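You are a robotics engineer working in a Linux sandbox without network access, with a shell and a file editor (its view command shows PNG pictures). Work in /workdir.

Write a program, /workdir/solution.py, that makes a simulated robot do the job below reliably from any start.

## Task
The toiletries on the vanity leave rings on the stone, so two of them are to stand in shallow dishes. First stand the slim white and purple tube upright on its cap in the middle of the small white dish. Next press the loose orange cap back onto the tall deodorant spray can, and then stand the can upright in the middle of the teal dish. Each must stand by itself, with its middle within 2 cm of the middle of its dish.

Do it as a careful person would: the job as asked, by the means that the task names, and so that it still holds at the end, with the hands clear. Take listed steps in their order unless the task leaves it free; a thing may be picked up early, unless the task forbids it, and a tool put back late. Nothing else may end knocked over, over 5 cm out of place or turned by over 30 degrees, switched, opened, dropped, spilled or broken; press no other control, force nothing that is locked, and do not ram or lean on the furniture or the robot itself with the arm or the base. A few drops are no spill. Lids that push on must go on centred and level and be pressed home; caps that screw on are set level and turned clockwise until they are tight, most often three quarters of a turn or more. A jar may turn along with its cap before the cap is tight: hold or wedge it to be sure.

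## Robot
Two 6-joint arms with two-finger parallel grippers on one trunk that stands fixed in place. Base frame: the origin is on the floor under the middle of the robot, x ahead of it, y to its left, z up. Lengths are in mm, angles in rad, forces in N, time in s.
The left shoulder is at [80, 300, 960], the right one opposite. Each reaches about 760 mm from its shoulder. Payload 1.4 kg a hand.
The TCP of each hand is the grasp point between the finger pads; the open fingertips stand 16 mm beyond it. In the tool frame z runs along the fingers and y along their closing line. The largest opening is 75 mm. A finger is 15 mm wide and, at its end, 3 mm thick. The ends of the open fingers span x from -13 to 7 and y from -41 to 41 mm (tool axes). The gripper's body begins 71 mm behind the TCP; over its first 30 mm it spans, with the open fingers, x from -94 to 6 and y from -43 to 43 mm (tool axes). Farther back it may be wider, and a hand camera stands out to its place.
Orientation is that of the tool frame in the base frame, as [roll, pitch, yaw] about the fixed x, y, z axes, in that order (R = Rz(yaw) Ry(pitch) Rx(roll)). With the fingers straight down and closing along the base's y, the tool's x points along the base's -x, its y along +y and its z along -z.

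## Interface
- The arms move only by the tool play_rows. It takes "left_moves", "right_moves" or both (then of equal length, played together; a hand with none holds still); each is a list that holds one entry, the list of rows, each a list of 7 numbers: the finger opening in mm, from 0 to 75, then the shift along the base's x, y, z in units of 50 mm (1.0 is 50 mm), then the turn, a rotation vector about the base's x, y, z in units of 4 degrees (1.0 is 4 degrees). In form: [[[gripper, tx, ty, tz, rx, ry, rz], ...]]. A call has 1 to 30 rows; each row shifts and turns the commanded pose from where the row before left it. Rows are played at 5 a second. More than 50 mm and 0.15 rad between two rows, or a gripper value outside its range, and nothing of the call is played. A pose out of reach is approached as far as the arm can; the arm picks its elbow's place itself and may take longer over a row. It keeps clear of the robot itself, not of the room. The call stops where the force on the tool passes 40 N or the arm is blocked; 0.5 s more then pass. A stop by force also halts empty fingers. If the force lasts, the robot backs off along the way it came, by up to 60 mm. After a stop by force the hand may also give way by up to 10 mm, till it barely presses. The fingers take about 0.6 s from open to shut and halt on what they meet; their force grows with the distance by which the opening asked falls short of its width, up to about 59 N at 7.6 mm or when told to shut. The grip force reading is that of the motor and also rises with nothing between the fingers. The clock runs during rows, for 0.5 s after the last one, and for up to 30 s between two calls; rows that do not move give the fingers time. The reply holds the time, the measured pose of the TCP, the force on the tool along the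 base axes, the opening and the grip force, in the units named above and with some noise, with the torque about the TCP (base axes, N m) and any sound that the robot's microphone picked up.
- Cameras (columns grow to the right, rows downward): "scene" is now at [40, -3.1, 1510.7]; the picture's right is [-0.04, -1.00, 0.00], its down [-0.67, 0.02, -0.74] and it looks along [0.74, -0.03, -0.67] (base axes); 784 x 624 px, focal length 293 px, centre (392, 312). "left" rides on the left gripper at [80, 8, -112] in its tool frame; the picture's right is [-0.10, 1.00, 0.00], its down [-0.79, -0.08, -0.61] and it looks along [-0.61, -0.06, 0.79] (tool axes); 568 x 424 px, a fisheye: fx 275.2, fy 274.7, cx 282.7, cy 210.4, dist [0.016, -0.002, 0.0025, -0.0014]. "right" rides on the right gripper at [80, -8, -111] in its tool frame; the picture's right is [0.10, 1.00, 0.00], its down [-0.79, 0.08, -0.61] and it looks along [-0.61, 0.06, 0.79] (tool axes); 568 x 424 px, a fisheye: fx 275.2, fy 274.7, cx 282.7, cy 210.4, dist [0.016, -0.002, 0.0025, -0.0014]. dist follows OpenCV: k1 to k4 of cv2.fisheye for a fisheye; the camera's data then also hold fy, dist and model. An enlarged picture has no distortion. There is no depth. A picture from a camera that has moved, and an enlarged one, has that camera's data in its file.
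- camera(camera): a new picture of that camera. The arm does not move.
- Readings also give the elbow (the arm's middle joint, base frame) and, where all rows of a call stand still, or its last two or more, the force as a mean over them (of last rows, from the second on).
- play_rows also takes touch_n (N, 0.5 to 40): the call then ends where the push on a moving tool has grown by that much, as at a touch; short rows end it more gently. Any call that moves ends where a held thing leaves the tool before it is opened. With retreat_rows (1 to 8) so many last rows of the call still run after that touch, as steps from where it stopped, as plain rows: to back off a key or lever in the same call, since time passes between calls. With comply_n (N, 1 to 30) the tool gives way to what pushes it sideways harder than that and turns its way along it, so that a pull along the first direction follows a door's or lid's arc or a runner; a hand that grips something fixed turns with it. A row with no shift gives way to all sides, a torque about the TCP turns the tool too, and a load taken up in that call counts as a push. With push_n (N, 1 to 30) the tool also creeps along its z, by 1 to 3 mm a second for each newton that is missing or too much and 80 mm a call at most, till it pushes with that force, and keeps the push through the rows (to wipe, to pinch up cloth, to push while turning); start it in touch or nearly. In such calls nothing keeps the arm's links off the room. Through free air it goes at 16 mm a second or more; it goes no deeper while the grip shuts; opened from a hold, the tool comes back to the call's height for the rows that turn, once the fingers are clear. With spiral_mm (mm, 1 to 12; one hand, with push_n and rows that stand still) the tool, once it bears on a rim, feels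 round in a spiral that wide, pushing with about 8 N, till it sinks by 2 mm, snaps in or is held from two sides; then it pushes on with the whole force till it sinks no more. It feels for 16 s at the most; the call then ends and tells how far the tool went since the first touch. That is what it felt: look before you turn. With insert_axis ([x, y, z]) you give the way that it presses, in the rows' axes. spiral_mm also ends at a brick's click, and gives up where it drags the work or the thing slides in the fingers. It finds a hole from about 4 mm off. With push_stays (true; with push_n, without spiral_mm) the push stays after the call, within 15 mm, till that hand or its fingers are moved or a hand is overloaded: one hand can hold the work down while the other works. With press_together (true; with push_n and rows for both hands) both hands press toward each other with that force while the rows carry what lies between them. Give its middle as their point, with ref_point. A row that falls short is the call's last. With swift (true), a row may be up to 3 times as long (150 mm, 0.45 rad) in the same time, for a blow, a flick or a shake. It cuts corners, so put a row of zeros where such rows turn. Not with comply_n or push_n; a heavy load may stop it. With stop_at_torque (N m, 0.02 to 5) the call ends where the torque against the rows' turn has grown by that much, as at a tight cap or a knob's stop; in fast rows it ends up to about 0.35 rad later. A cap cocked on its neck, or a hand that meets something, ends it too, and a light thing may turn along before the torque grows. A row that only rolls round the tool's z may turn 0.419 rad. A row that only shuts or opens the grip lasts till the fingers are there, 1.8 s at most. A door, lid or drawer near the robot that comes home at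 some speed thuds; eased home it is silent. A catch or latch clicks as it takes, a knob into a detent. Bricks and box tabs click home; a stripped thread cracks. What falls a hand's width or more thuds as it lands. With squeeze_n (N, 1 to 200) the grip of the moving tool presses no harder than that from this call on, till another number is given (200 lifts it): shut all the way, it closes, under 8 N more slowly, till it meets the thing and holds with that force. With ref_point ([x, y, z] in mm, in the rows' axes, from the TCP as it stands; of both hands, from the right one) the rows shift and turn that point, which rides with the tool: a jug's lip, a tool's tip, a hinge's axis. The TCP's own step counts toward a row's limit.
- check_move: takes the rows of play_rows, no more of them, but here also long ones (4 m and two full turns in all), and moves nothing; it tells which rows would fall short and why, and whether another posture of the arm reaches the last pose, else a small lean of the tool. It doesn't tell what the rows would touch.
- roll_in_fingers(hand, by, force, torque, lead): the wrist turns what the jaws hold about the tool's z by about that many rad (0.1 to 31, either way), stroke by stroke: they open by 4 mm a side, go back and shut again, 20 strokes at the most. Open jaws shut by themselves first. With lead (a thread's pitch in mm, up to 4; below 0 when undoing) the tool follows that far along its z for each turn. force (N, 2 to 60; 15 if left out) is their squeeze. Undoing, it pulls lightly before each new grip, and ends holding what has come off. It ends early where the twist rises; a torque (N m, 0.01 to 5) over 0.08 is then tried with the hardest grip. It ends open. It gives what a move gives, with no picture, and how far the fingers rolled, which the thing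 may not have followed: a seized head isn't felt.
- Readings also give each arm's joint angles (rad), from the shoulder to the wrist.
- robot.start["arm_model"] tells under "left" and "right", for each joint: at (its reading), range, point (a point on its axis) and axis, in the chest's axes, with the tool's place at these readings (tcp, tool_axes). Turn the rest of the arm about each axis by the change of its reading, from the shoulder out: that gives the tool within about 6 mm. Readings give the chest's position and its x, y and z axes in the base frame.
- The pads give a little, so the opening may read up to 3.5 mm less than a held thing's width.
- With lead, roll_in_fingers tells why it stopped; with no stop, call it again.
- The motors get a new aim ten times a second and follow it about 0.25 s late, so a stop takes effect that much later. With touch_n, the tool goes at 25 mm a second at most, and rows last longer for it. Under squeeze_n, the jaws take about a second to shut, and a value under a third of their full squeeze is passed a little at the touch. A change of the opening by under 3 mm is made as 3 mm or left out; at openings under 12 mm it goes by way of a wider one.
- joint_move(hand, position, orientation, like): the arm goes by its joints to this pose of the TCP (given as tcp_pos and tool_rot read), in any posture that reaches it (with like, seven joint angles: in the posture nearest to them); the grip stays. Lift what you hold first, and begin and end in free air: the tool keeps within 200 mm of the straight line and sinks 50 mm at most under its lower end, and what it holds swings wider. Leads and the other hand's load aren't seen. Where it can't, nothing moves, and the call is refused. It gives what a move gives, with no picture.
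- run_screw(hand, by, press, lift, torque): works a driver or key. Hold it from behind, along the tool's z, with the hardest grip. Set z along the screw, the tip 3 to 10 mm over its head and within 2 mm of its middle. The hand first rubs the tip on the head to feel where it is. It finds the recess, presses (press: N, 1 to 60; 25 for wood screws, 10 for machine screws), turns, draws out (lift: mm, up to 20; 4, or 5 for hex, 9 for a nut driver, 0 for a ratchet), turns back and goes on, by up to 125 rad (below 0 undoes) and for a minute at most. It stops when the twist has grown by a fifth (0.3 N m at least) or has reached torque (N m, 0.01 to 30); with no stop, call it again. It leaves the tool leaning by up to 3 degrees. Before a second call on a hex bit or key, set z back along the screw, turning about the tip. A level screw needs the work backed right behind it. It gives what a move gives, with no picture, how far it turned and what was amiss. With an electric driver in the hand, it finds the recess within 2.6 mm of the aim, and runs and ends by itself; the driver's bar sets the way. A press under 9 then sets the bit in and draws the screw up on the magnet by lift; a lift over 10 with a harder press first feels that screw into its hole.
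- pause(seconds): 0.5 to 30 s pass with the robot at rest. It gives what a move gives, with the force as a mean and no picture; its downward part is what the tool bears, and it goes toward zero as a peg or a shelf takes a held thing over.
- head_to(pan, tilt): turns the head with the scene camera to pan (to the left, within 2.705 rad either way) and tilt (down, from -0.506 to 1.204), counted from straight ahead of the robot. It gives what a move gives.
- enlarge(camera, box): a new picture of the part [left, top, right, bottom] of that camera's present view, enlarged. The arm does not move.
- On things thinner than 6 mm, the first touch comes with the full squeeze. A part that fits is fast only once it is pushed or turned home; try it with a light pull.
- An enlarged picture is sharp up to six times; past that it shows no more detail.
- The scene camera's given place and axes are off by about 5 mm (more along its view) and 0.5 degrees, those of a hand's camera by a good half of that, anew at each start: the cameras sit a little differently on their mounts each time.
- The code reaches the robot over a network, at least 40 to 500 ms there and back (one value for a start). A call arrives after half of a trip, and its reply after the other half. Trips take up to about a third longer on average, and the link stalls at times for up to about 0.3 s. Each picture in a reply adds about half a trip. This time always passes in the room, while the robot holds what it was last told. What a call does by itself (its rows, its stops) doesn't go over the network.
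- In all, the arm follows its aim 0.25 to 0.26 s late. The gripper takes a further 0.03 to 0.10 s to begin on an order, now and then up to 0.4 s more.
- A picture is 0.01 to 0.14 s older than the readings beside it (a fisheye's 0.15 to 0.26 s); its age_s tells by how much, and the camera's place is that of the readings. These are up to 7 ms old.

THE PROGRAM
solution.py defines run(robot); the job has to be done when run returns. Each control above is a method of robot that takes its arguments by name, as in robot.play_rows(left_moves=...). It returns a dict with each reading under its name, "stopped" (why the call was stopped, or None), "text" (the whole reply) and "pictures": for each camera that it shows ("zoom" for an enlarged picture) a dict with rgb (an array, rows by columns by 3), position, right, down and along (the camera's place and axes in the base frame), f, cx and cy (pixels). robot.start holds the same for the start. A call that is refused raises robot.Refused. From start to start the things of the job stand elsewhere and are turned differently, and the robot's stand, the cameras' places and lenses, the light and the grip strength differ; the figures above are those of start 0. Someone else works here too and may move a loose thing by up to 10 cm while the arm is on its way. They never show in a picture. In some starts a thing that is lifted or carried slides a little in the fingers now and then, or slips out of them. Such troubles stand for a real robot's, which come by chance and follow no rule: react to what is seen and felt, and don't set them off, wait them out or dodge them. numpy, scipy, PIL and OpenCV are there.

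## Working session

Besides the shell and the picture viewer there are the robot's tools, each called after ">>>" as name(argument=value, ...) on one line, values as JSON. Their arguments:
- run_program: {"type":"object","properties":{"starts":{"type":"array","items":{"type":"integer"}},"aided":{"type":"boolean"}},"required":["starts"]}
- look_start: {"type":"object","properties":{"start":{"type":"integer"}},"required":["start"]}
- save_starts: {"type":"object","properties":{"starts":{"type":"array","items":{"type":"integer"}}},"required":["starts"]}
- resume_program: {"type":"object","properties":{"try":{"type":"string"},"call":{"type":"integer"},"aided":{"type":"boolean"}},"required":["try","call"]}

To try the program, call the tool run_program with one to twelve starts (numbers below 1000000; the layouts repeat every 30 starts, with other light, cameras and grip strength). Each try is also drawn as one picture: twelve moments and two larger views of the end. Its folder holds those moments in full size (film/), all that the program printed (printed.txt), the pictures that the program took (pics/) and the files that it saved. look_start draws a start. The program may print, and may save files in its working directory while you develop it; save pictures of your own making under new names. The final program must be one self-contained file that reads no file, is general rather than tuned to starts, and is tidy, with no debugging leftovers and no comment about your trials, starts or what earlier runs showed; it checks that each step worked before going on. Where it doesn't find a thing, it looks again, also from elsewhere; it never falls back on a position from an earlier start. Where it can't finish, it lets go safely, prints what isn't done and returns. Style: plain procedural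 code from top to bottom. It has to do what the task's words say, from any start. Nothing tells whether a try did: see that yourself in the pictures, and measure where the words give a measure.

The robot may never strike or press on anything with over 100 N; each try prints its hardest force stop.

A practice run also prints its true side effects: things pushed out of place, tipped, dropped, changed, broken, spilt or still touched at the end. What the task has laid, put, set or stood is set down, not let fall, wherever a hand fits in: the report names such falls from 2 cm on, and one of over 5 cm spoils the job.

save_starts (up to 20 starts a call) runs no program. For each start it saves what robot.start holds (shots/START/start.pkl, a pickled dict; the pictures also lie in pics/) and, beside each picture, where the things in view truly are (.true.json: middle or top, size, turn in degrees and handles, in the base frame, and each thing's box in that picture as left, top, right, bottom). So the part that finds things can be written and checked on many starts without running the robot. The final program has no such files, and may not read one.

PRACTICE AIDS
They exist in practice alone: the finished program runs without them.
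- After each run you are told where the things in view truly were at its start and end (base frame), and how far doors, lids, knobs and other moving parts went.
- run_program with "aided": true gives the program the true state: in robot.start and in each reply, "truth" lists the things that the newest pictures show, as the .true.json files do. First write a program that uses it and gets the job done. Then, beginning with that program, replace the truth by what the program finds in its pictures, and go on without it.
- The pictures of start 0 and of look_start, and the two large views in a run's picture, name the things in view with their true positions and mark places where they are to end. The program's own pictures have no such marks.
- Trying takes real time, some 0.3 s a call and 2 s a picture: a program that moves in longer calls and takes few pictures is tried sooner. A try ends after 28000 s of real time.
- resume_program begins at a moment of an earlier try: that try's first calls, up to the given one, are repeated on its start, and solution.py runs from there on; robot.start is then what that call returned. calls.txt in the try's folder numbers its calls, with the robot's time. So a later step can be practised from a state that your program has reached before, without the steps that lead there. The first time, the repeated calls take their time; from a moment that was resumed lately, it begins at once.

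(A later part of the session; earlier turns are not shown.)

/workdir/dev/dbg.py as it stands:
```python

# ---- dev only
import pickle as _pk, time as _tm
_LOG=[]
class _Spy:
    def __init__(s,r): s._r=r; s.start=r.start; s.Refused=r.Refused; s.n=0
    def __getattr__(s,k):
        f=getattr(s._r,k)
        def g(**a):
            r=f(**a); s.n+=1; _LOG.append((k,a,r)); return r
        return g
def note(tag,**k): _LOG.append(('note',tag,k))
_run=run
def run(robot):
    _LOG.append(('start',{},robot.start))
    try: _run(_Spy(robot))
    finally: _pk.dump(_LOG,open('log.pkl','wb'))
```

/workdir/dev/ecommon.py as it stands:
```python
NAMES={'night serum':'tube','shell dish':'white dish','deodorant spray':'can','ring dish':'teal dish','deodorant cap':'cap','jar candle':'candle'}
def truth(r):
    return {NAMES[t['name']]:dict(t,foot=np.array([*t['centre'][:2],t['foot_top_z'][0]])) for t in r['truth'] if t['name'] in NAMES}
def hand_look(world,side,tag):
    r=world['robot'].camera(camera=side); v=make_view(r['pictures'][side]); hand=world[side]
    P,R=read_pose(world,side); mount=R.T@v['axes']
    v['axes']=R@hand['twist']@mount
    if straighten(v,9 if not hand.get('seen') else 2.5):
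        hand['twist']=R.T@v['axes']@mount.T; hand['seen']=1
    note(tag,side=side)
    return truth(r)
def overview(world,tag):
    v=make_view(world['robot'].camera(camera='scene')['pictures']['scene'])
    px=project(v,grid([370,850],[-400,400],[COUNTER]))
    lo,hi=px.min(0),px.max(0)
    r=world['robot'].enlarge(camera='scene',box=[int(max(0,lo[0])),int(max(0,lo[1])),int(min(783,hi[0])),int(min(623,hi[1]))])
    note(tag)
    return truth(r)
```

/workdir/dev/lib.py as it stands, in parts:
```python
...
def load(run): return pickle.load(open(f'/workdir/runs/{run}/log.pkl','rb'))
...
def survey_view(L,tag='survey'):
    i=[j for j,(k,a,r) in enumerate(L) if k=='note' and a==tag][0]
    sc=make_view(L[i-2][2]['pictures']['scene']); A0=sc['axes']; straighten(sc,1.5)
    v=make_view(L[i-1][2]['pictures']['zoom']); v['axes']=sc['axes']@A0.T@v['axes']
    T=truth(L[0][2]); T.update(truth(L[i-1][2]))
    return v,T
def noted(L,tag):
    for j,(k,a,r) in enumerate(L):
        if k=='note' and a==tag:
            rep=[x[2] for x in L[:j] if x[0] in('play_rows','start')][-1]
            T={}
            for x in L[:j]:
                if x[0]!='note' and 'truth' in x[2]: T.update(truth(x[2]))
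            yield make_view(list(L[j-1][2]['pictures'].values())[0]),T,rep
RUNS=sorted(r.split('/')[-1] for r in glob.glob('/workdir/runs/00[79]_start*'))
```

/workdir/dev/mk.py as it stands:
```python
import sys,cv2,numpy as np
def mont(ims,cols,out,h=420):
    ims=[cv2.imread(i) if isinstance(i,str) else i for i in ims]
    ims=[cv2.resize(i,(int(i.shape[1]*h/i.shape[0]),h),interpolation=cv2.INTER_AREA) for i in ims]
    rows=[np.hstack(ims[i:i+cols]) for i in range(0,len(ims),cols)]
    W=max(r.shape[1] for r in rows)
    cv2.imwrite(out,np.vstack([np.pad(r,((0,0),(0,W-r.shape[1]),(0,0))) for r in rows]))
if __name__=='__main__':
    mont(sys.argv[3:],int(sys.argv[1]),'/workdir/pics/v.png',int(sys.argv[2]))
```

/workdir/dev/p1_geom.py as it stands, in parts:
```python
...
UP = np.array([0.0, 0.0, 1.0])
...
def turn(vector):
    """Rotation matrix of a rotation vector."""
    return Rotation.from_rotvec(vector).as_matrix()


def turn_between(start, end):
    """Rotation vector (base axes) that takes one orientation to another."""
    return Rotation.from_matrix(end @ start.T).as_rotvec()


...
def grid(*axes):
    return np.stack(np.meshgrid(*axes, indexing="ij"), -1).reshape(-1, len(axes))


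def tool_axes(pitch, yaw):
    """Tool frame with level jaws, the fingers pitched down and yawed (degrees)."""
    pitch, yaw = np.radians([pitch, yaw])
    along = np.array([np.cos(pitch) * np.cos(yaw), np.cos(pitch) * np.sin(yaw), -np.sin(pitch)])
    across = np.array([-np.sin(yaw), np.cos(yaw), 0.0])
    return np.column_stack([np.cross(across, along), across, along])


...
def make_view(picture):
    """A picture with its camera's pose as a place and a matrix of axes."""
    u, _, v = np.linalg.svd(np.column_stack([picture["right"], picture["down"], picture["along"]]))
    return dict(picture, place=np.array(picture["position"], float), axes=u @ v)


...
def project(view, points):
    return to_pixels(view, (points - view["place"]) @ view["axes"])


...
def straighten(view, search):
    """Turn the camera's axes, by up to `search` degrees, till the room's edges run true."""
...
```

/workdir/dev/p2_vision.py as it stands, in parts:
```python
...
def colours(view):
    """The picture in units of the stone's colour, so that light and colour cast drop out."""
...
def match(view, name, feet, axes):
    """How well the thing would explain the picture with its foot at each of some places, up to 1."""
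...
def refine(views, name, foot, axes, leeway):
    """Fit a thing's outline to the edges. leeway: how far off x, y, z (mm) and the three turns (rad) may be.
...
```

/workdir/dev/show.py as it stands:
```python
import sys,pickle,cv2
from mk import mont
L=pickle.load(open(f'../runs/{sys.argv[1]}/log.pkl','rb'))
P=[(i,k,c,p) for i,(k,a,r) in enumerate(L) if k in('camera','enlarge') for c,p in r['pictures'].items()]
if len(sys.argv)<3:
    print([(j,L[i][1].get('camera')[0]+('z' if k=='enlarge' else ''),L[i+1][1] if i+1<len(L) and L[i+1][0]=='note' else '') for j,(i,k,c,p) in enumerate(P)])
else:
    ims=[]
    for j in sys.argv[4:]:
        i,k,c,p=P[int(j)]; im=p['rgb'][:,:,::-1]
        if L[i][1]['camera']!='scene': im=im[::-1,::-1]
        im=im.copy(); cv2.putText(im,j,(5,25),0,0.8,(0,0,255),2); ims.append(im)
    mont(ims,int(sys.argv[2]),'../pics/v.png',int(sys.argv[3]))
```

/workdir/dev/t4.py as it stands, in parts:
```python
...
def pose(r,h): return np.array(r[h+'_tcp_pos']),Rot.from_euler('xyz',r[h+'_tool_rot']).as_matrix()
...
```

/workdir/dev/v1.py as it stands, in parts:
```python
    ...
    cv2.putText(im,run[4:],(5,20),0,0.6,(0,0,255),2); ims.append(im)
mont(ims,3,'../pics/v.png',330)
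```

```bash
cd /workdir/dev; cat > p3_motion.py <<'E'
# ---------------------------------------------------------------- arms

STIFFNESS = np.array([80.0, 80.0, 80.0, 80.0, 10.0, 10.0, 10.0])


def arm_pose(hand, angles):
    """The tool's place and axes at some joint angles, and the Jacobian of both."""
    model, axes, origin, points, spindles = hand["model"], np.eye(3), hand["chest"], [], []
    for point, spindle, swing in zip(np.array(model["point"]), np.array(model["axis"]), angles - model["at"]):
        points.append(axes @ point + origin)
        spindles.append(axes @ spindle)
        axes = axes @ cv2.Rodrigues(spindle * swing)[0]
        origin = points[-1] - axes @ point
    place = axes @ model["tcp"] + origin
    return place, axes @ np.array(model["tool_axes"]).T, np.hstack([np.cross(spindles, place - points), spindles]).T


def joint_angles(hand, place, axes):
    """Joint angles that give a pose of the tool, or None where it is out of reach."""
    angles, (low, high) = np.array(hand["model"]["at"]), np.array(hand["model"]["range"]).T
    weights = np.repeat([1.0, 200.0], 3)
    for _ in range(25):
        now, now_axes, slopes = arm_pose(hand, angles)
        miss, slopes = weights * np.concatenate([place - now, turn_between(now_axes, axes)]), weights[:, None] * slopes
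        if np.abs(miss).max() < 0.1:
            return angles
        step = np.linalg.solve(slopes.T @ slopes + 100 * np.eye(7), slopes.T @ miss)
        angles = np.clip(angles + step * min(1, 0.5 / np.abs(step).max()), low, high)
    return None


def read_pose(world, side):
    """The tool's pose as the motors report it."""
    reply = world["reply"]
    return np.array(reply[side + "_tcp_pos"]), Rotation.from_euler("xyz", reply[side + "_tool_rot"]).as_matrix()


def true_pose(world, side):
    """The tool's pose, corrected by what its camera last saw."""
    place, axes = read_pose(world, side)
    return place + world[side]["shift"], axes @ world[side]["twist"]


def play(world, side, aims, step=20.0, rest=2, **options):
    """Lead the commanded pose through some aims; returns why it was cut short, if it was."""
    hand, rows = world[side], []
    for place, axes in aims:
        shift, spin = place - hand["aim"][0], turn_between(hand["aim"][1], axes)
        count = int(max(1, np.ceil(np.linalg.norm(shift) / step), np.ceil(np.linalg.norm(spin) * 300 / step)))
        rows += [[hand["opening"], *(shift / count / 50), *(np.degrees(spin) / count / 4)]] * count
        hand["aim"] = place, axes
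    rows += [[hand["opening"], 0, 0, 0, 0, 0, 0]] * rest
    for first in range(0, len(rows), 30):
        moves = [[[float(value) for value in row] for row in rows[first:first + 30]]]
        reply = world["reply"] = world["robot"].play_rows(**{side + "_moves": moves}, **options)
        if reply["stopped"] or "out of reach" in reply["text"]:
            hand["aim"] = read_pose(world, side)
            return reply["stopped"] or "out of reach"
    return None


def move(world, side, poses, step=20.0):
    """Move the tool through true poses."""
    hand = world[side]
    return play(world, side, [(np.array(place) - hand["shift"], axes @ hand["twist"].T) for place, axes in poses], step)


def settle(world, side, place, axes, within=1.5, tries=4):
    """Nudge the command till the soft joints have really brought the tool to a pose."""
    hand = world[side]
    for _ in range(tries):
        now, now_axes = true_pose(world, side)
        shift, spin = place - now, turn_between(now_axes, axes)
        if np.linalg.norm(shift) < within and np.linalg.norm(spin) < 0.012 * within:
            break
        if play(world, side, [(hand["aim"][0] + 0.9 * shift, turn(0.7 * spin) @ hand["aim"][1])], 10.0):
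            break


def set_opening(world, side, opening, **options):
    world[side]["opening"] = opening
    play(world, side, [], rest=5, **options)
    return world["reply"][side + "_finger_gap"]


def hand_view(world, side, picture=None):
    """A picture from a hand, with the hand's orientation set right by the room's edges."""
    hand = world[side]
    view = make_view(picture or world["robot"].camera(camera=side)["pictures"][side])
    place, axes = read_pose(world, side)
    mount, mount_axes = (view["place"] - place) @ axes, axes.T @ view["axes"]
    view["axes"] = axes @ hand["twist"] @ mount_axes
    if not picture and straighten(view, 2.5 if hand["levelled"] else 9):
        hand["twist"], hand["levelled"] = axes.T @ view["axes"] @ mount_axes.T, True
    view["place"] = place + hand["shift"] + axes @ hand["twist"] @ mount
    return view


def search(view, name, foot, axes, spread):
    """The thing's foot as a view shows it, within some mm of where it is expected, and how well it fits."""
    for width, step in ((spread, 4.0), (4.0, 1.5)):
        steps = np.arange(-width, width + 0.1, step)
        feet = foot + grid(steps, steps, steps)
        scores = match(view, name, feet, axes)
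        foot = feet[scores.argmax()]
    foot, _, share = refine([view], name, foot, axes, [5, 5, 5, 0, 0, 0])
    return foot, scores.max(), share


E
cat > e6.py <<'E'
def run(robot):
    world={'robot':robot,'reply':robot.start}
    for side,s in (('left',1),('right',-1)):
        world[side]=dict(aim=read_pose(world,side),shift=np.zeros(3),twist=np.eye(3),opening=75,levelled=False,model=robot.start['arm_model'][side],chest=np.array(robot.start['chest position']))
        p,R=read_pose(world,side)
        move(world,side,[(p+[-20,0,115],R),([300,s*400,1090],tool_axes(45,s*10))],35)
    robot.head_to(pan=0,tilt=0.8)
    T=overview(world,'survey'); I=np.eye(3)
    np.set_printoptions(precision=1,suppress=True,linewidth=200)
    def sight(side,name,f,spread=24):
        v=hand_view(world,side); note('sight '+name)
        g,sc,sh=search(v,name,f,I,spread); world[side]['shift']=world[side]['shift']+f-g
        print(' sight',name,world[side]['shift'],round(sc,2),round(sh,2))
    def pick(side,name,R,h,sq):
        f=T[name]['foot']
        move(world,side,[(f+UP*(h+70)-R[:,2]*20,R)],30); hand_view(world,side)
        move(world,side,[(f+UP*(h+55),R)],30); sight(side,name,f)
        move(world,side,[(f+UP*(h+8),R)],12); sight(side,name,f,8); settle(world,side,f+UP*h,R)
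        set_opening(world,side,0,squeeze_n=sq); g=set_opening(world,side,0)
        t=truth(world['reply'])[name]; print(name,'gap',g,world['reply'][side+'_grasp_force'],t['foot']-f,t['tilt'])
        return f+UP*h
    R=tool_axes(40,-15); p=pick('left','cap',R,25,10)
    f=T['white dish']['foot']+[-20,115,0]
    print(move(world,'left',[(p+UP*20,R),(f+UP*45,R),(f+UP*23,R)],12)); set_opening(world,'left',75)
    move(world,'left',[(f+UP*110-R[:,2]*60,R),([300,400,1090],tool_axes(45,10))],25)
    T=overview(world,'relay')
    R=tool_axes(38,35); p=pick('right','cap',R,25,10)
    c=T['can']['foot']; R2=tool_axes(38,np.degrees(np.arctan2(c[1]+300,c[0]-60)))
    print(move(world,'right',[(p+UP*60,R),(p+UP*195-[60,60,0],R),(c+UP*220,R2)],20)); settle(world,'right',c+UP*220,R2)
    robot.enlarge(camera='right',box=[172,0,392,220]); hand_view(world,'right'); note('over can'); t=truth(world['reply'])
    d=t['can']['foot']-t['cap']['foot']; print('off',d,t['cap']['tilt'],t['cap']['size'])
    d[2]=0; p=c+UP*200+d
    move(world,'right',[(p,R2)],8); settle(world,'right',p,R2,1.0)
    def state(i,st):
        r=world['reply']; t=truth(r); now,Rn=true_pose(world,'right')
        print(i,st,now-p,np.degrees(turn_between(R2,Rn)),np.array(r['right_mean force']),'cap',t['cap']['foot']-c,t['cap']['tilt'],'can',t['can']['foot']-c,t['can']['tilt'],[l for l in r['text'].split('\n') if 'sound' in l or 'click' in l or 'hear' in l])
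    for i in range(9):
        a=world['right']['aim']; st=play(world,'right',[(a[0]-UP*4,a[1])]); state(i,st)
    robot.enlarge(camera='right',box=[172,60,392,280])
    set_opening(world,'right',75); state('open',None)
    robot.enlarge(camera='right',box=[172,60,392,280])
    move(world,'right',[(c+UP*235,R2)],10)
    set_opening(world,'right',10); state('up',None)
    robot.enlarge(camera='right',box=[172,0,392,220]); note('ready')
E
cat > mk.sh <<'E'
#!/bin/bash
cd /workdir/dev; cat "$@" > ../solution.py
E
chmod +x mk.sh
python3 - <<'E'
s=open('/workdir/dev/ecommon.py').read()
i=s.index('def hand_look'); j=s.index('def overview')
open('/workdir/dev/ecommon.py','w').write(s[:i]+s[j:])
s=open('/workdir/dev/dbg.py').read()
open('/workdir/dev/dbg.py','w').write(s[:s.index('NAMES=')] if 'NAMES=' in s else s)
E
tail -3 dbg.py; ./mk.sh p1_geom.py p2_vision.py p3_motion.py ecommon.py e6.py dbg.py; python3 -c "import sys; sys.path.insert(0,'/workdir'); import solution"
```

```text
    _LOG.append(('start',{},robot.start))
    try: _run(_Spy(robot))
    finally: _pk.dump(_LOG,open('log.pkl','wb'))
```

>>> run_program(starts=[5,7], aided=true)

```text
start 5: the program ran to its end; ended at 89 s after 55 calls; force stops 0; side effects: none; picture: runs/010_start5/film.png
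truly, at the start (base frame, mm): night serum middle [567.0, 80.0, 950.0], turned 133.0 degrees; shell dish middle [470.0, 20.0, 906.0], turned 0.0 degrees; deodorant spray middle [453.0, -217.0, 986.0], turned 46.0 degrees; ring dish middle [480.0, -110.0, 908.0], turned 0.0 degrees; deodorant cap middle [550.0, 210.0, 914.0], turned 0.0 degrees; top vanity drawer middle [593.0, -9.0, 765.0], slid to 0.0 (shut 0.0, open 390.0); jar candle middle [660.0, 48.0, 932.0], turned 0.0 degrees
truly, at the end (base frame, mm): night serum middle [567.0, 80.0, 950.0], turned 133.0 degrees; shell dish middle [470.0, 20.0, 906.0], turned 0.0 degrees; deodorant spray middle [453.0, -217.0, 986.0], turned 46.0 degrees; ring dish middle [480.0, -110.0, 908.0], turned 0.0 degrees; deodorant cap middle [453.0, -217.0, 1066.0], turned -25.0 degrees; rose hand wash pump middle [784.0, -179.0, 1074.0], slid to -0.0 (shut 0.0, open 14.0); rose hand wash middle [790.0, -175.0, 971.0], turned -60.0 degrees; jar candle middle [660.0, 48.0, 932.0], turned 0.0 degrees; top vanity drawer middle [593.0, -9.0, 765.0], slid to 0.0 (shut 0.0, open 390.0); powder brush middle [871.0, -51.0, 984.0], turned -111.0 degrees
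truly, parts that move: top vanity drawer slides from 0 (shut) to 390 (open) mm: 0 at the start, 0 to 0 on the way, 0 at the end; hand soap pump slides from 0 (shut) to 14 (open) mm: -0 at the start, -0 to -0 on the way, -0 at the end; left sink cold tap turns from 0 (shut) to 80 (open) degrees: 0 at the start, 0 to 0 on the way, 0 at the end; middle vanity drawer slides from 0 (shut) to 390 (open) mm: 0 at the start, 0 to 0 on the way, 0 at the end; rose hand wash pump slides from 0 (shut) to 14 (open) mm: -0 at the start, -0 to -0 on the way, -0 at the end
 sight cap [-9.3  3.2  2.5] 1.0 0.95
 sight cap [-3.1  0.4  2.5] 0.96 0.92
cap gap 48.6 8.0 [1. 0. 0.] 0
None
 sight cap [-10.6   7.2   8.8] 1.0 0.97
 sight cap [-15.1   6.1   9.8] 0.92 0.77
cap gap 48.3 6.6 [ 1. -1.  0.] 0
None
off [  -4.    6. -196.] 1 [53.0, 48.0, 39.0]
0 None [0.2 0.2 1.1] [ 0.2 -0.3  0. ] [3.9 0.6 3.2] cap [  0.   0. 178.] 0 can [0. 0. 0.] 0 []
1 None [-1.   0.4 -2.9] [ 0.2 -0.1  0.2] [4.5 0.1 3.5] cap [ -1.   0. 174.] 0 can [0. 0. 0.] 0 []
2 None [-1.3  0.4 -7.7] [ 0.2 -0.   0.2] [4.6 0.1 3.1] cap [ -1.   0. 170.] 0 can [0. 0. 0.] 0 []
3 None [ -0.7   0.6 -11.4] [ 0.2 -0.   0.2] [4.3 0.5 2.7] cap [ -1.   0. 166.] 0 can [0. 0. 0.] 0 []
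4 None [ -0.9   0.4 -15.4] [ 0.2 -0.   0.2] [4.9 0.4 3. ] cap [ -1.   0. 162.] 0 can [0. 0. 0.] 0 []
5 None [ -1.1   0.5 -19.5] [ 0.2 -0.   0.2] [4.4 0.1 2.4] cap [ -1.   0. 158.] 0 can [0. 0. 0.] 0 []
6 None [ -1.    0.5 -23.5] [ 0.2 -0.1  0.1] [4.9 0.1 2.8] cap [ -1.   0. 153.] 1 can [0. 0. 0.] 0 []
7 None [ -0.1   0.5 -25.2] [ 0.2 -0.6  0.1] [4.8 0.4 3.8] cap [  0.   0. 151.] 1 can [0. 0. 0.] 0 []
8 None [  1.6   1.1 -24.9] [ 0.4 -1.4  0.1] [3.7 0.2 4.8] cap [  2.   1. 152.] 1 can [1. 0. 0.] 1 []
open None [  1.5   1.2 -24.9] [ 0.4 -1.5  0.1] [3.6 0.1 3.2] cap [  0.   0. 152.] 0 can [0. 0. 0.] 0 []
up None [ 2.8 -6.2 34.3] [-0.1 -0.3 -0. ] [-0.9  0.3 -0.5] cap [  0.   0. 152.] 0 can [0. 0. 0.] 0 []

start 7: the program ran to its end; ended at 88 s after 57 calls; force stops 0; side effects: night serum tipped; night serum on the floor; picture: runs/010_start7/film.png
truly, at the start (base frame, mm): night serum middle [417.0, 82.0, 950.0], turned 61.0 degrees; shell dish middle [470.0, -30.0, 906.0], turned 0.0 degrees; deodorant spray middle [482.0, -270.0, 986.0], turned -43.0 degrees; ring dish middle [480.0, -160.0, 908.0], turned 0.0 degrees; deodorant cap middle [550.0, 160.0, 914.0], turned 0.0 degrees; top vanity drawer middle [593.0, -59.0, 765.0], slid to 0.0 (shut 0.0, open 390.0)
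truly, at the end (base frame, mm): shell dish middle [470.0, -30.0, 906.0], turned 0.0 degrees; deodorant spray middle [481.0, -272.0, 986.0], turned -45.0 degrees; ring dish middle [480.0, -160.0, 908.0], turned 0.0 degrees; deodorant cap middle [481.0, -272.0, 1066.0], turned -32.0 degrees; rose hand wash pump middle [784.0, -229.0, 1074.0], slid to -0.0 (shut 0.0, open 14.0); rose hand wash middle [790.0, -225.0, 971.0], turned -60.0 degrees; jar candle middle [660.0, -2.0, 932.0], turned 0.0 degrees; powder brush middle [871.0, -101.0, 984.0], turned -111.0 degrees; purple emery board middle [879.0, -189.0, 975.0], turned -79.0 degrees; blue emery board middle [878.0, -171.0, 975.0], turned -101.0 degrees; top vanity drawer middle [593.0, -59.0, 765.0], slid to 0.0 (shut 0.0, open 390.0)
truly, parts that move: top vanity drawer slides from 0 (shut) to 390 (open) mm: 0 at the start, 0 to 0 on the way, 0 at the end; hand soap pump slides from 0 (shut) to 14 (open) mm: -0 at the start, -0 to -0 on the way, -0 at the end; left sink cold tap turns from 0 (shut) to 80 (open) degrees: 0 at the start, 0 to 0 on the way, 0 at the end; middle vanity drawer slides from 0 (shut) to 390 (open) mm: 0 at the start, 0 to 0 on the way, 0 at the end; rose hand wash pump slides from 0 (shut) to 14 (open) mm: -0 at the start, -0 to -0 on the way, -0 at the end; right sink hot tap turns from 0 (shut) to 80 (open) degrees: 0 at the start, 0 to 0 on the way, 0 at the end
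 sight cap [-7.6  9.3  1.1] 1.0 0.93
 sight cap [-9.1  8.8  1.1] 0.91 0.79
cap gap 47.0 6.8 [-3. -6.  0.] 0
None
 sight cap [-4.5 -0.1 -5.5] 1.0 1.0
 sight cap [-7.1  0.5 -5.5] 0.92 0.76
cap gap 49.0 7.0 [ 3. -4.  0.] 0
None
off [  -2.    0. -198.] 0 [53.0, 48.0, 39.0]
0 None [-0.9 -0.2 -0.3] [-0.  -0.5  0. ] [2.6 0.2 1.5] cap [ -1.  -1. 178.] 0 can [0. 0. 0.] 0 []
1 None [-0.9  0.2 -2.7] [ 0.  -0.4  0.2] [4.9 0.2 3.8] cap [ -1.  -1. 176.] 0 can [0. 0. 0.] 0 []
2 None [-0.9  0.5 -7.7] [ 0.  -0.3  0.1] [4.2 0.2 3.4] cap [ -2.  -1. 171.] 0 can [0. 0. 0.] 0 []
3 None [ -1.6   0.4 -10.8] [ 0.  -0.3  0.1] [4.  0.1 2.7] cap [ -2.  -1. 168.] 0 can [0. 0. 0.] 0 []
4 None [ -1.5  -0.1 -15.9] [ 0.  -0.3  0.1] [4.7 0.4 2.9] cap [ -2.  -1. 163.] 0 can [0. 0. 0.] 0 []
5 None [ -1.5  -0.4 -18.7] [ 0.  -0.3  0.1] [4.2 0.5 3.1] cap [ -2.  -1. 160.] 0 can [0. 0. 0.] 0 []
6 None [ -0.9  -0.1 -22.1] [ 0.  -0.3  0.1] [3.9 0.1 2.7] cap [ -1.  -1. 157.] 0 can [0. 0. 0.] 0 []
7 None [ -0.3   0.1 -26. ] [ 0.1 -0.6  0.2] [ 3.3 -0.2  2.4] cap [ -1.  -1. 153.] 0 can [-1. -1.  0.] 0 []
8 None [ -0.3   0.6 -27. ] [ 0.1 -1.   0.2] [ 4.1 -0.1  3.5] cap [ -1.  -1. 152.] 1 can [-1. -1.  0.] 0 []
open None [ -0.3   0.4 -27. ] [ 0.1 -1.   0.2] [ 0.1 -0.  -0.2] cap [ -1.  -2. 152.] 0 can [-1. -2.  0.] 0 []
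up None [ 1.9  0.8 35.1] [ 0.1 -0.3  0.2] [-1.8 -0.4 -1.9] cap [ -1.  -2. 152.] 0 can [-1. -2.  0.] 0 []
```

```bash
cd /workdir/dev; python3 show.py 010_start5; python3 show.py 010_start5 3 450 7 8 9 10 11 12 13; tail -5 ../runs/010_start5/calls.txt | cut -c1-200
```

```text
[(0, 's', ''), (1, 'sz', 'survey'), (2, 'l', ''), (3, 'l', 'sight cap'), (4, 'l', 'sight cap'), (5, 's', ''), (6, 'sz', 'relay'), (7, 'r', ''), (8, 'r', 'sight cap'), (9, 'r', 'sight cap'), (10, 'rz', ''), (11, 'r', 'over can'), (12, 'rz', ''), (13, 'rz', ''), (14, 'rz', 'ready')]
51 79.9 s play_rows
52 80.0 s enlarge
53 82.5 s play_rows
54 88.8 s play_rows
55 88.9 s enlarge
```

```bash
cd /workdir/dev; python3 show.py 010_start5 3 450 8 9 10 11 13 14
```

```text
(no output)
```

View /workdir/pics/v.png

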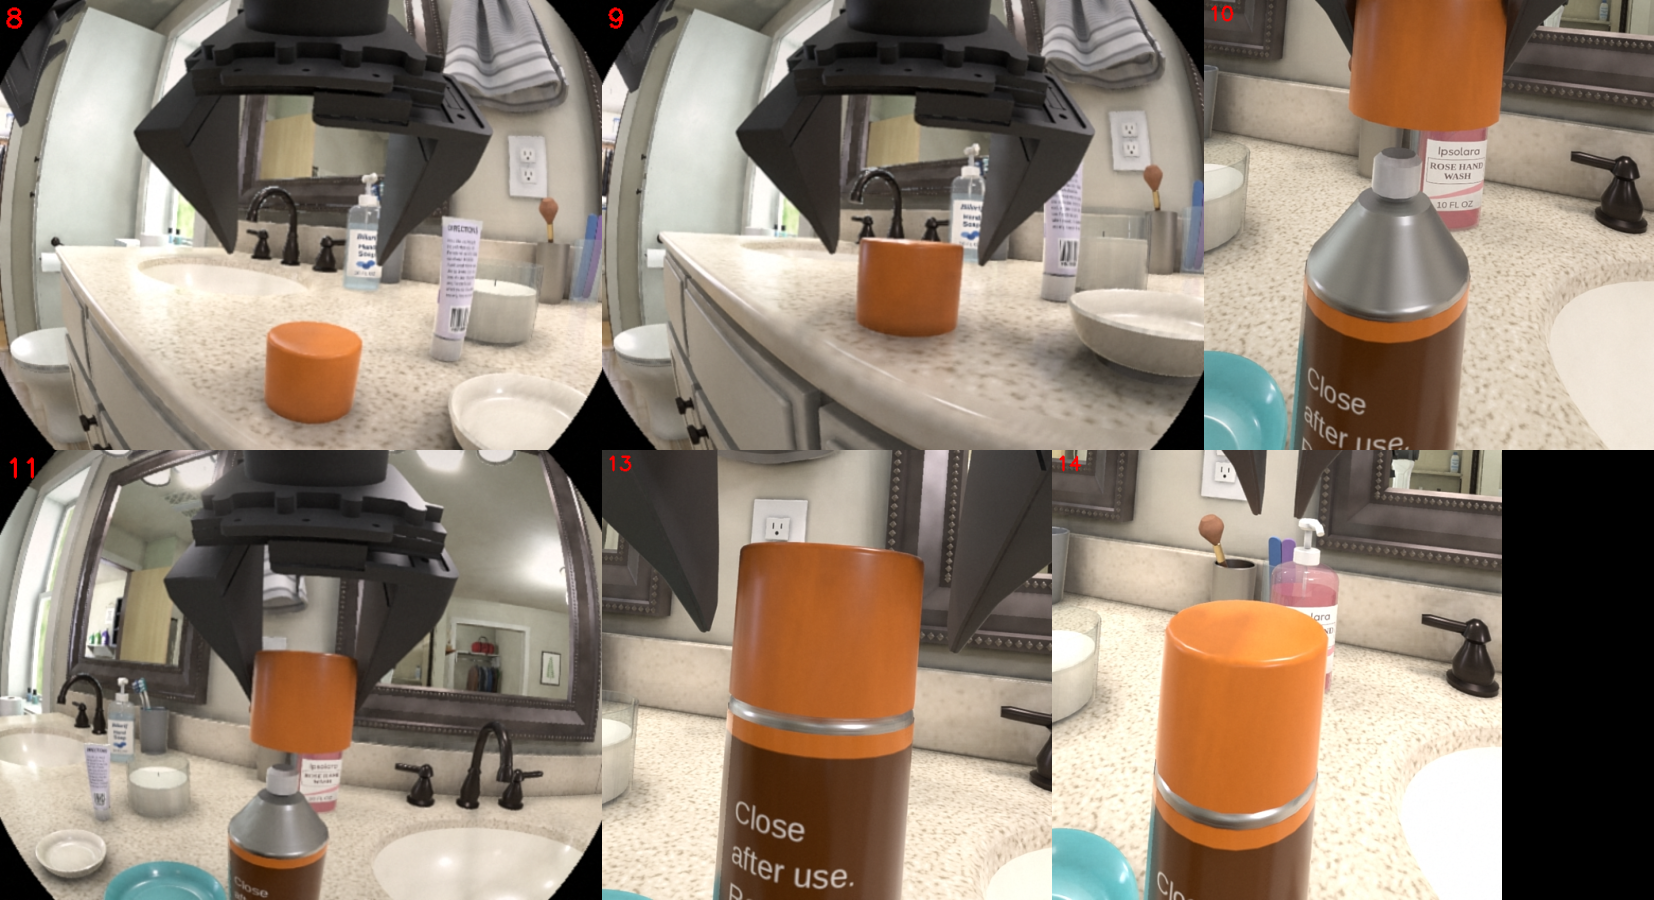

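```bash
cd /workdir/dev; cat > e7.py <<'E'
import pickle
PITCH=45
def run(robot):
    np.set_printoptions(precision=1,suppress=True,linewidth=200)
    world={'robot':robot,'reply':robot.start}; side='right'
    S=pickle.load(open('/workdir/runs/010_start5/log.pkl','rb'))[0][2]
    hand=world[side]=dict(aim=read_pose(world,side),shift=np.array([-12,6,9.]),twist=np.eye(3),opening=10,levelled=False,model=S['arm_model'][side],chest=np.array(S['chest position']))
    T=truth(robot.start); c=T['can']['foot']; f=T['cap']['foot']; hand_view(world,side)
    R=tool_axes(PITCH,np.degrees(np.arctan2(c[1]+300,c[0]-60))); tip=np.array([3,0,16.])
    p=f+UP*39-R@tip
    move(world,side,[(p+UP*20,R)],10); settle(world,side,p+UP*15,R)
    v=hand_view(world,side); g,sc,sh=search(v,'cap',f,np.eye(3),16); hand['shift']=hand['shift']+f-g; print(hand['shift'],sc,sh)
    move(world,side,[(p+UP*4,R)],10); settle(world,side,p+UP*4,R,1.0)
    robot.enlarge(camera='right',box=[172,60,392,280])
    def state(i,st):
        r=world['reply']; t=truth(r); now,Rn=true_pose(world,'right')
        print(i,st,now-p,np.degrees(turn_between(R,Rn)),np.array(r.get('right_mean force',[0])),'aim',hand['aim'][0]-read_pose(world,side)[0],'cap',t['cap']['foot']-c,t['cap']['tilt'],'can',t['can']['foot']-c,t['can']['tilt'],[l for l in r['text'].split('\n') if not l.startswith(('left','right_','right j','chest','head','time'))])
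    place,axes=read_pose(world,side)
    q_meas=joint_angles(hand,place,axes); q_cmd=joint_angles(hand,*hand['aim']); bias=q_cmd-q_meas
    for force in (1,2,3,5,8,11,14,17,20,23,26,29,32):
        now,now_axes=read_pose(world,side)
        q_now=joint_angles(hand,now,now_axes); q_want=joint_angles(hand,np.array([*place[:2],now[2]]),axes)
        bias+=0.5*(q_want-q_now)
        J=arm_pose(hand,q_want)[2]; F=-UP*force
        tau=J.T@np.r_[F,np.cross(axes@tip,F)]/1000
        st=play(world,side,[arm_pose(hand,q_want+bias+tau/STIFFNESS)[:2]],15)
        state(force,st)
        if st or 'click' in world['reply']['text'] or np.linalg.norm(read_pose(world,side)[0]-place)>20: break
    robot.enlarge(camera='right',box=[172,60,392,280])
    state('off',play(world,side,[(place+UP*15,axes)],30))
    robot.enlarge(camera='right',box=[172,40,392,260])
E
./mk.sh p1_geom.py p2_vision.py p3_motion.py ecommon.py e7.py dbg.py
```

```text
(no output)
```

>>> resume_program(try="010_start5", call=54, aided=true)

```text
start 5: the program ran to its end; ended at 120 s after 27 calls; force stops 0; side effects: none; picture: runs/011_start5/film.png
truly, at the start (base frame, mm): night serum middle [567.0, 80.0, 950.0], turned 133.0 degrees; shell dish middle [470.0, 20.0, 906.0], turned 0.0 degrees; deodorant spray middle [453.0, -217.0, 986.0], turned 46.0 degrees; ring dish middle [480.0, -110.0, 908.0], turned 0.0 degrees; deodorant cap middle [550.0, 210.0, 914.0], turned 0.0 degrees; top vanity drawer middle [593.0, -9.0, 765.0], slid to 0.0 (shut 0.0, open 390.0); jar candle middle [660.0, 48.0, 932.0], turned 0.0 degrees
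truly, at the end (base frame, mm): night serum middle [567.0, 80.0, 950.0], turned 133.0 degrees; shell dish middle [470.0, 20.0, 906.0], turned 0.0 degrees; deodorant spray middle [453.0, -217.0, 986.0], turned 46.0 degrees; ring dish middle [480.0, -110.0, 908.0], turned 0.0 degrees; deodorant cap middle [453.0, -217.0, 1065.0], turned -25.0 degrees; rose hand wash pump middle [784.0, -179.0, 1074.0], slid to -0.0 (shut 0.0, open 14.0); rose hand wash middle [790.0, -175.0, 971.0], turned -60.0 degrees; jar candle middle [660.0, 48.0, 932.0], turned 0.0 degrees; top vanity drawer middle [593.0, -9.0, 765.0], slid to 0.0 (shut 0.0, open 390.0)
truly, parts that move: top vanity drawer slides from 0 (shut) to 390 (open) mm: 0 at the start, 0 to 0 on the way, 0 at the end; hand soap pump slides from 0 (shut) to 14 (open) mm: -0 at the start, -0 to -0 on the way, -0 at the end; left sink cold tap turns from 0 (shut) to 80 (open) degrees: 0 at the start, 0 to 0 on the way, 0 at the end; middle vanity drawer slides from 0 (shut) to 390 (open) mm: 0 at the start, 0 to 0 on the way, 0 at the end; rose hand wash pump slides from 0 (shut) to 14 (open) mm: -0 at the start, -0 to -0 on the way, -0 at the end
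[-5.2  1.9 11.2] 1.0 0.9416666666666667
1 None [-1.7 -0.9  2.4] [-0.1  0.4 -0.1] [-0.2 -0.4 -0.9] aim [-1.9  0.   0.5] cap [  0.   0. 152.] 0 can [0. 0. 0.] 0 []
2 None [-1.6 -1.2  2.2] [-0.1  0.4 -0. ] [0.8 0.5 1.7] aim [-4.1  0.2 -5.1] cap [  0.   0. 152.] 0 can [0. 0. 0.] 0 []
3 None [-1.7 -0.9  2.1] [-0.1  0.4 -0. ] [0.6 0.1 2.5] aim [ -6.2  -0.2 -10.1] cap [  0.   0. 152.] 0 can [0. 0. 0.] 0 []
5 None [-1.8 -0.5  1.5] [-0.1  0.4  0.1] [1.5 0.1 5.5] aim [-11.2  -1.3 -19.3] cap [  0.   0. 152.] 0 can [0. 0. 0.] 0 []
8 None [-1.8 -0.8  1. ] [-0.1  0.5  0.1] [-1.  -0.6  6.1] aim [-19.9  -2.6 -33.3] cap [  0.   0. 152.] 0 can [0. 0. 0.] 0 []
11 None [-1.5 -0.4  0.3] [0.  0.4 0. ] [-0.1  0.1 10.8] aim [-29.4  -4.6 -46.1] cap [  0.   0. 152.] 0 can [0. 0. 0.] 0 []
14 None [-1.8 -0.1 -0.5] [-0.1  0.5 -0.1] [ 0.2  0.  15. ] aim [-39.1  -6.8 -58.2] cap [  1.   0. 151.] 1 can [0. 0. 0.] 0 []
17 None [ 2.7  0.8 -2.7] [ 0.3 -0.  -0.1] [ 0.2 -0.1 15. ] aim [-54.   -9.8 -68.1] cap [  0.   0. 151.] 0 can [0. 0. 0.] 0 ['heard: snap']
20 None [ 2.4  1.  -5.7] [ 0.6 -0.3  0. ] [ 2.   1.1 18. ] aim [-67.1 -12.8 -77.2] cap [  0.   0. 151.] 0 can [0. 0. 0.] 0 []
23 None [ 1.4  0.9 -9.6] [0.5 0.4 0.1] [ 2.7  1.1 21.5] aim [-80.  -15.9 -84.8] cap [  0.   0. 151.] 0 can [0. 0. 0.] 0 []
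26 None [  4.3   1.7 -10.9] [ 0.7 -1.1  0. ] [ 1.6  0.7 23.4] aim [-97.  -19.9 -95.5] cap [  0.   0. 151.] 0 can [0. 0. 0.] 0 []
29 None [  3.7   2.3 -11.6] [ 0.6 -1.   0.2] [ 2.7 -0.4 26.1] aim [-111.5  -24.  -101.3] cap [  0.   0. 151.] 0 can [0. 0. 0.] 0 []
32 stopped in row 4 (right hand): the arm was blocked (hand on something outside); the commanded pose is now the measured one [18.9  5.4  3.5] [ 1.8 -6.   0.2] [ 0.1 -0.7 26.7] aim [0. 0. 0.] cap [  0.   0. 151.] 0 can [0. 0. 0.] 0 ['stops so far: 1', 'stopped in row 4 (right hand): the arm was blocked (hand on something outside); the commanded pose is now the measured one']
off None [-17.4  -3.4   2.8] [-0.9  5.   0.1] [-5.  -1.6 -5. ] aim [17.1  3.1 15.3] cap [  0.   0. 151.] 0 can [0. 0. 0.] 0 ['stops so far: 1']
```

```bash
cd /workdir/dev; sed -i 's/^PITCH=45/PITCH=25/; s/(1,2,3,5,8,11,14,17,20,23,26,29,32)/(3,8,11,14,17,20,22,24,26,28,30,32)/' e7.py
sed -i "s/'aim',hand\['aim'\]\[0\]-read_pose(world,side)\[0\]/'aim',hand['aim'][0]-read_pose(world,side)[0],100*(joint_angles(hand,*hand['aim'])-r['right_joint angles'])/" e7.py
./mk.sh p1_geom.py p2_vision.py p3_motion.py ecommon.py e7.py dbg.py; python3 show.py 011_start5 3 450 1 2 3 4
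```

```text
(no output)
```

>>> resume_program(try="010_start5", call=54, aided=true)

```text
start 5: the program ran to its end; ended at 111 s after 19 calls; force stops 0; side effects: deodorant spray/cap is still touched; picture: runs/012_start5/film.png
truly, at the start (base frame, mm): night serum middle [567.0, 80.0, 950.0], turned 133.0 degrees; shell dish middle [470.0, 20.0, 906.0], turned 0.0 degrees; deodorant spray middle [453.0, -217.0, 986.0], turned 46.0 degrees; ring dish middle [480.0, -110.0, 908.0], turned 0.0 degrees; deodorant cap middle [550.0, 210.0, 914.0], turned 0.0 degrees; top vanity drawer middle [593.0, -9.0, 765.0], slid to 0.0 (shut 0.0, open 390.0); jar candle middle [660.0, 48.0, 932.0], turned 0.0 degrees
truly, at the end (base frame, mm): night serum middle [567.0, 80.0, 950.0], turned 133.0 degrees; shell dish middle [470.0, 20.0, 906.0], turned 0.0 degrees; deodorant spray middle [453.0, -217.0, 986.0], turned 46.0 degrees; ring dish middle [480.0, -110.0, 908.0], turned 0.0 degrees; deodorant cap middle [453.0, -217.0, 1065.0], turned -25.0 degrees; rose hand wash pump middle [784.0, -179.0, 1074.0], slid to -0.0 (shut 0.0, open 14.0); rose hand wash middle [790.0, -175.0, 971.0], turned -60.0 degrees; jar candle middle [660.0, 48.0, 932.0], turned 0.0 degrees; top vanity drawer middle [593.0, -9.0, 765.0], slid to 0.0 (shut 0.0, open 390.0)
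truly, parts that move: top vanity drawer slides from 0 (shut) to 390 (open) mm: 0 at the start, 0 to 0 on the way, 0 at the end; rose hand wash pump slides from 0 (shut) to 14 (open) mm: -0 at the start, -0 to -0 on the way, -0 at the end
[-11.    2.4  14.7] 0.9995835622151693 0.7916666666666666
3 None [-1.1 -0.1  1.8] [-0.   0.5 -0.1] [ 1.4 -0.1  3.7] aim [-11.5  -1.9 -20.8] [ 0.3 -0.   0.   2.8  4.4  0.8  0.3] cap [  0.   0. 152.] 0 can [0. 0. 0.] 0 []
8 None [-0.6 -0.7  0.2] [ 0.1  0.1 -0.1] [ 0.6 -0.1  7.3] aim [-32.3  -5.2 -58.2] [ 0.6  2.9  0.   5.3 15.   0.6  0.5] cap [  0.   0. 152.] 0 can [0. 0. 0.] 0 []
11 None [-2.  -0.4 -1.8] [ 0.   0.3 -0.2] [ 1.6  0.  11.2] aim [-45.3  -7.8 -77.7] [ 0.8  4.6  0.   7.1 20.2  1.   0.7] cap [  0.   0. 152.] 0 can [0. 0. 0.] 0 []
14 None [-0.3  0.5 -6. ] [ 0.1  0.9 -0.3] [ 1.7 -0.5 14.1] aim [-62.1 -11.5 -94. ] [ 0.7  5.3  0.   9.1 25.8  0.7  0.2] cap [  0.   0. 151.] 0 can [0. 0. 0.] 0 []
17 None [ -0.5   0.7 -10.9] [ 0.1  0.6 -0.3] [ 2.1 -0.6 16.4] aim [ -79.4  -15.3 -110.3] [ 0.6  6.7  0.  10.6 31.6  0.5  0.2] cap [  0.   0. 151.] 0 can [0. 0. 0.] 0 ['heard: snap']
20 None [  2.4   1.5 -12.3] [ 0.3 -0.3 -0.2] [ 1.8 -0.7 19.9] aim [-101.1  -20.  -128.8] [ 0.5  8.   0.  12.9 38.6  0.3 -0.1] cap [  0.   0. 151.] 0 can [0. 0. 0.] 0 []
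22 None [  1.    0.9 -13.1] [ 0.3 -0.5  0. ] [ 1.5  1.1 21.4] aim [-114.   -22.5 -137.5] [ 0.6  9.5  0.  13.6 43.4  0.8  0.3] cap [  0.   0. 151.] 0 can [0. 0. 0.] 0 []
24 stopped in row 4 (right hand): the arm was blocked (hand on something outside); the commanded pose is now the measured one [11.9  4.1  1.1] [ 1.1 -4.7  0.1] [ 2.2 -0.1 23.5] aim [0. 0. 0.] [-0.  -0.   0.  -0.2  0.1 -0.1  0.1] cap [  0.   0. 151.] 0 can [0. 0. 0.] 0 ['stops so far: 1', 'stopped in row 4 (right hand): the arm was blocked (hand on something outside); the commanded pose is now the measured one']
off None [-10.8  -1.5   2.7] [-0.7  4.  -0.1] [-3.7 -0.6 -3.3] aim [10.9  2.2 16.3] [ 0.   0.3  0.  -1.7 -5.5 -0.2  0. ] cap [  0.   0. 151.] 0 can [0. 0. 0.] 0 ['stops so far: 1']
```

View /workdir/pics/v.png

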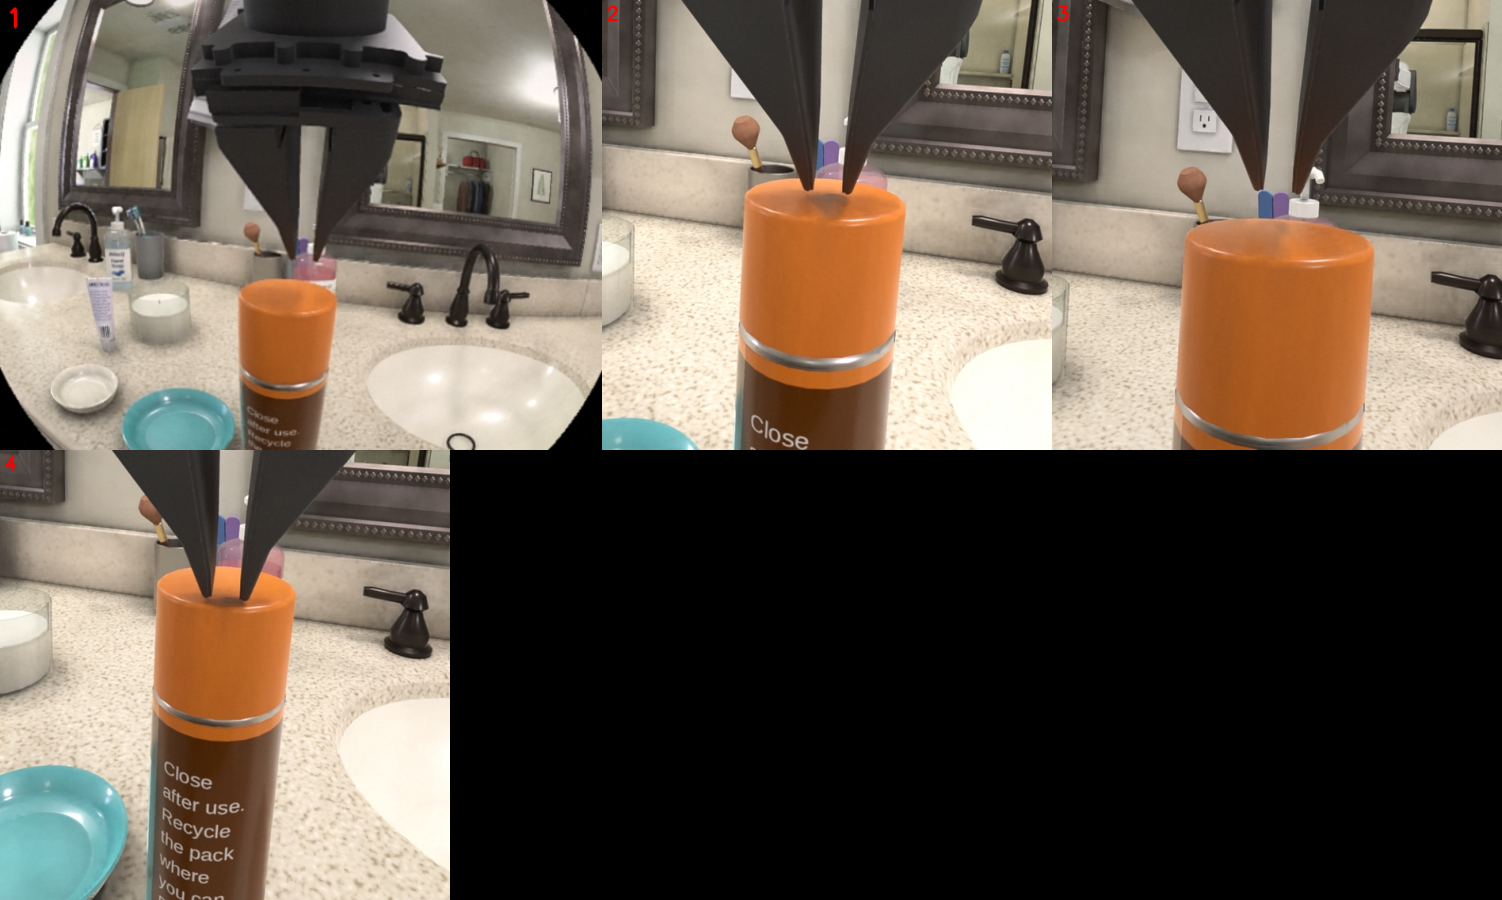

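```bash
cd /workdir/dev; cat > v2.py <<'E'
from lib import *
ims=[]
def chroma(v):
    r,g,b=np.moveaxis(np.log(cv2.GaussianBlur(colours(v),(0,0),1.0)),2,0)
    return (np.clip((b-(r+g)/2)/0.25+0.3,0,1)*255).astype(np.uint8)[...,None].repeat(3,2)
def crop(v,f,half):
    px=project(v,np.array([f+[0,0,55]]))[0].astype(int); s=int(half*v['f']/np.linalg.norm(f+[0,0,55]-v['place']))
    out=[]
    for im in (v['rgb'][:,:,::-1],chroma(v)):
        im=np.pad(im,((400,400),(400,400),(0,0)))[px[1]+400-s:px[1]+400+s,px[0]+400-s*2//3:px[0]+400+s*2//3]
        out.append(im[::-1,::-1] if 'dist' in v else im)
    return out
for run in [RUNS[i] for i in (0,2,4,5,8,9,10,13)]:
    L=load(run); v,T=survey_view(L); ims+=crop(v,T['tube']['foot'],75)
    for tag in ('near tube','at tube'):
        v,T,rep=next(noted(L,tag)); straighten(v,9); ims+=crop(v,T['tube']['foot'],75 if tag[0]=='n' else 70)
mont(ims,12,'../pics/v.png',230)
E
python3 v2.py
```

```text
(no output)
```

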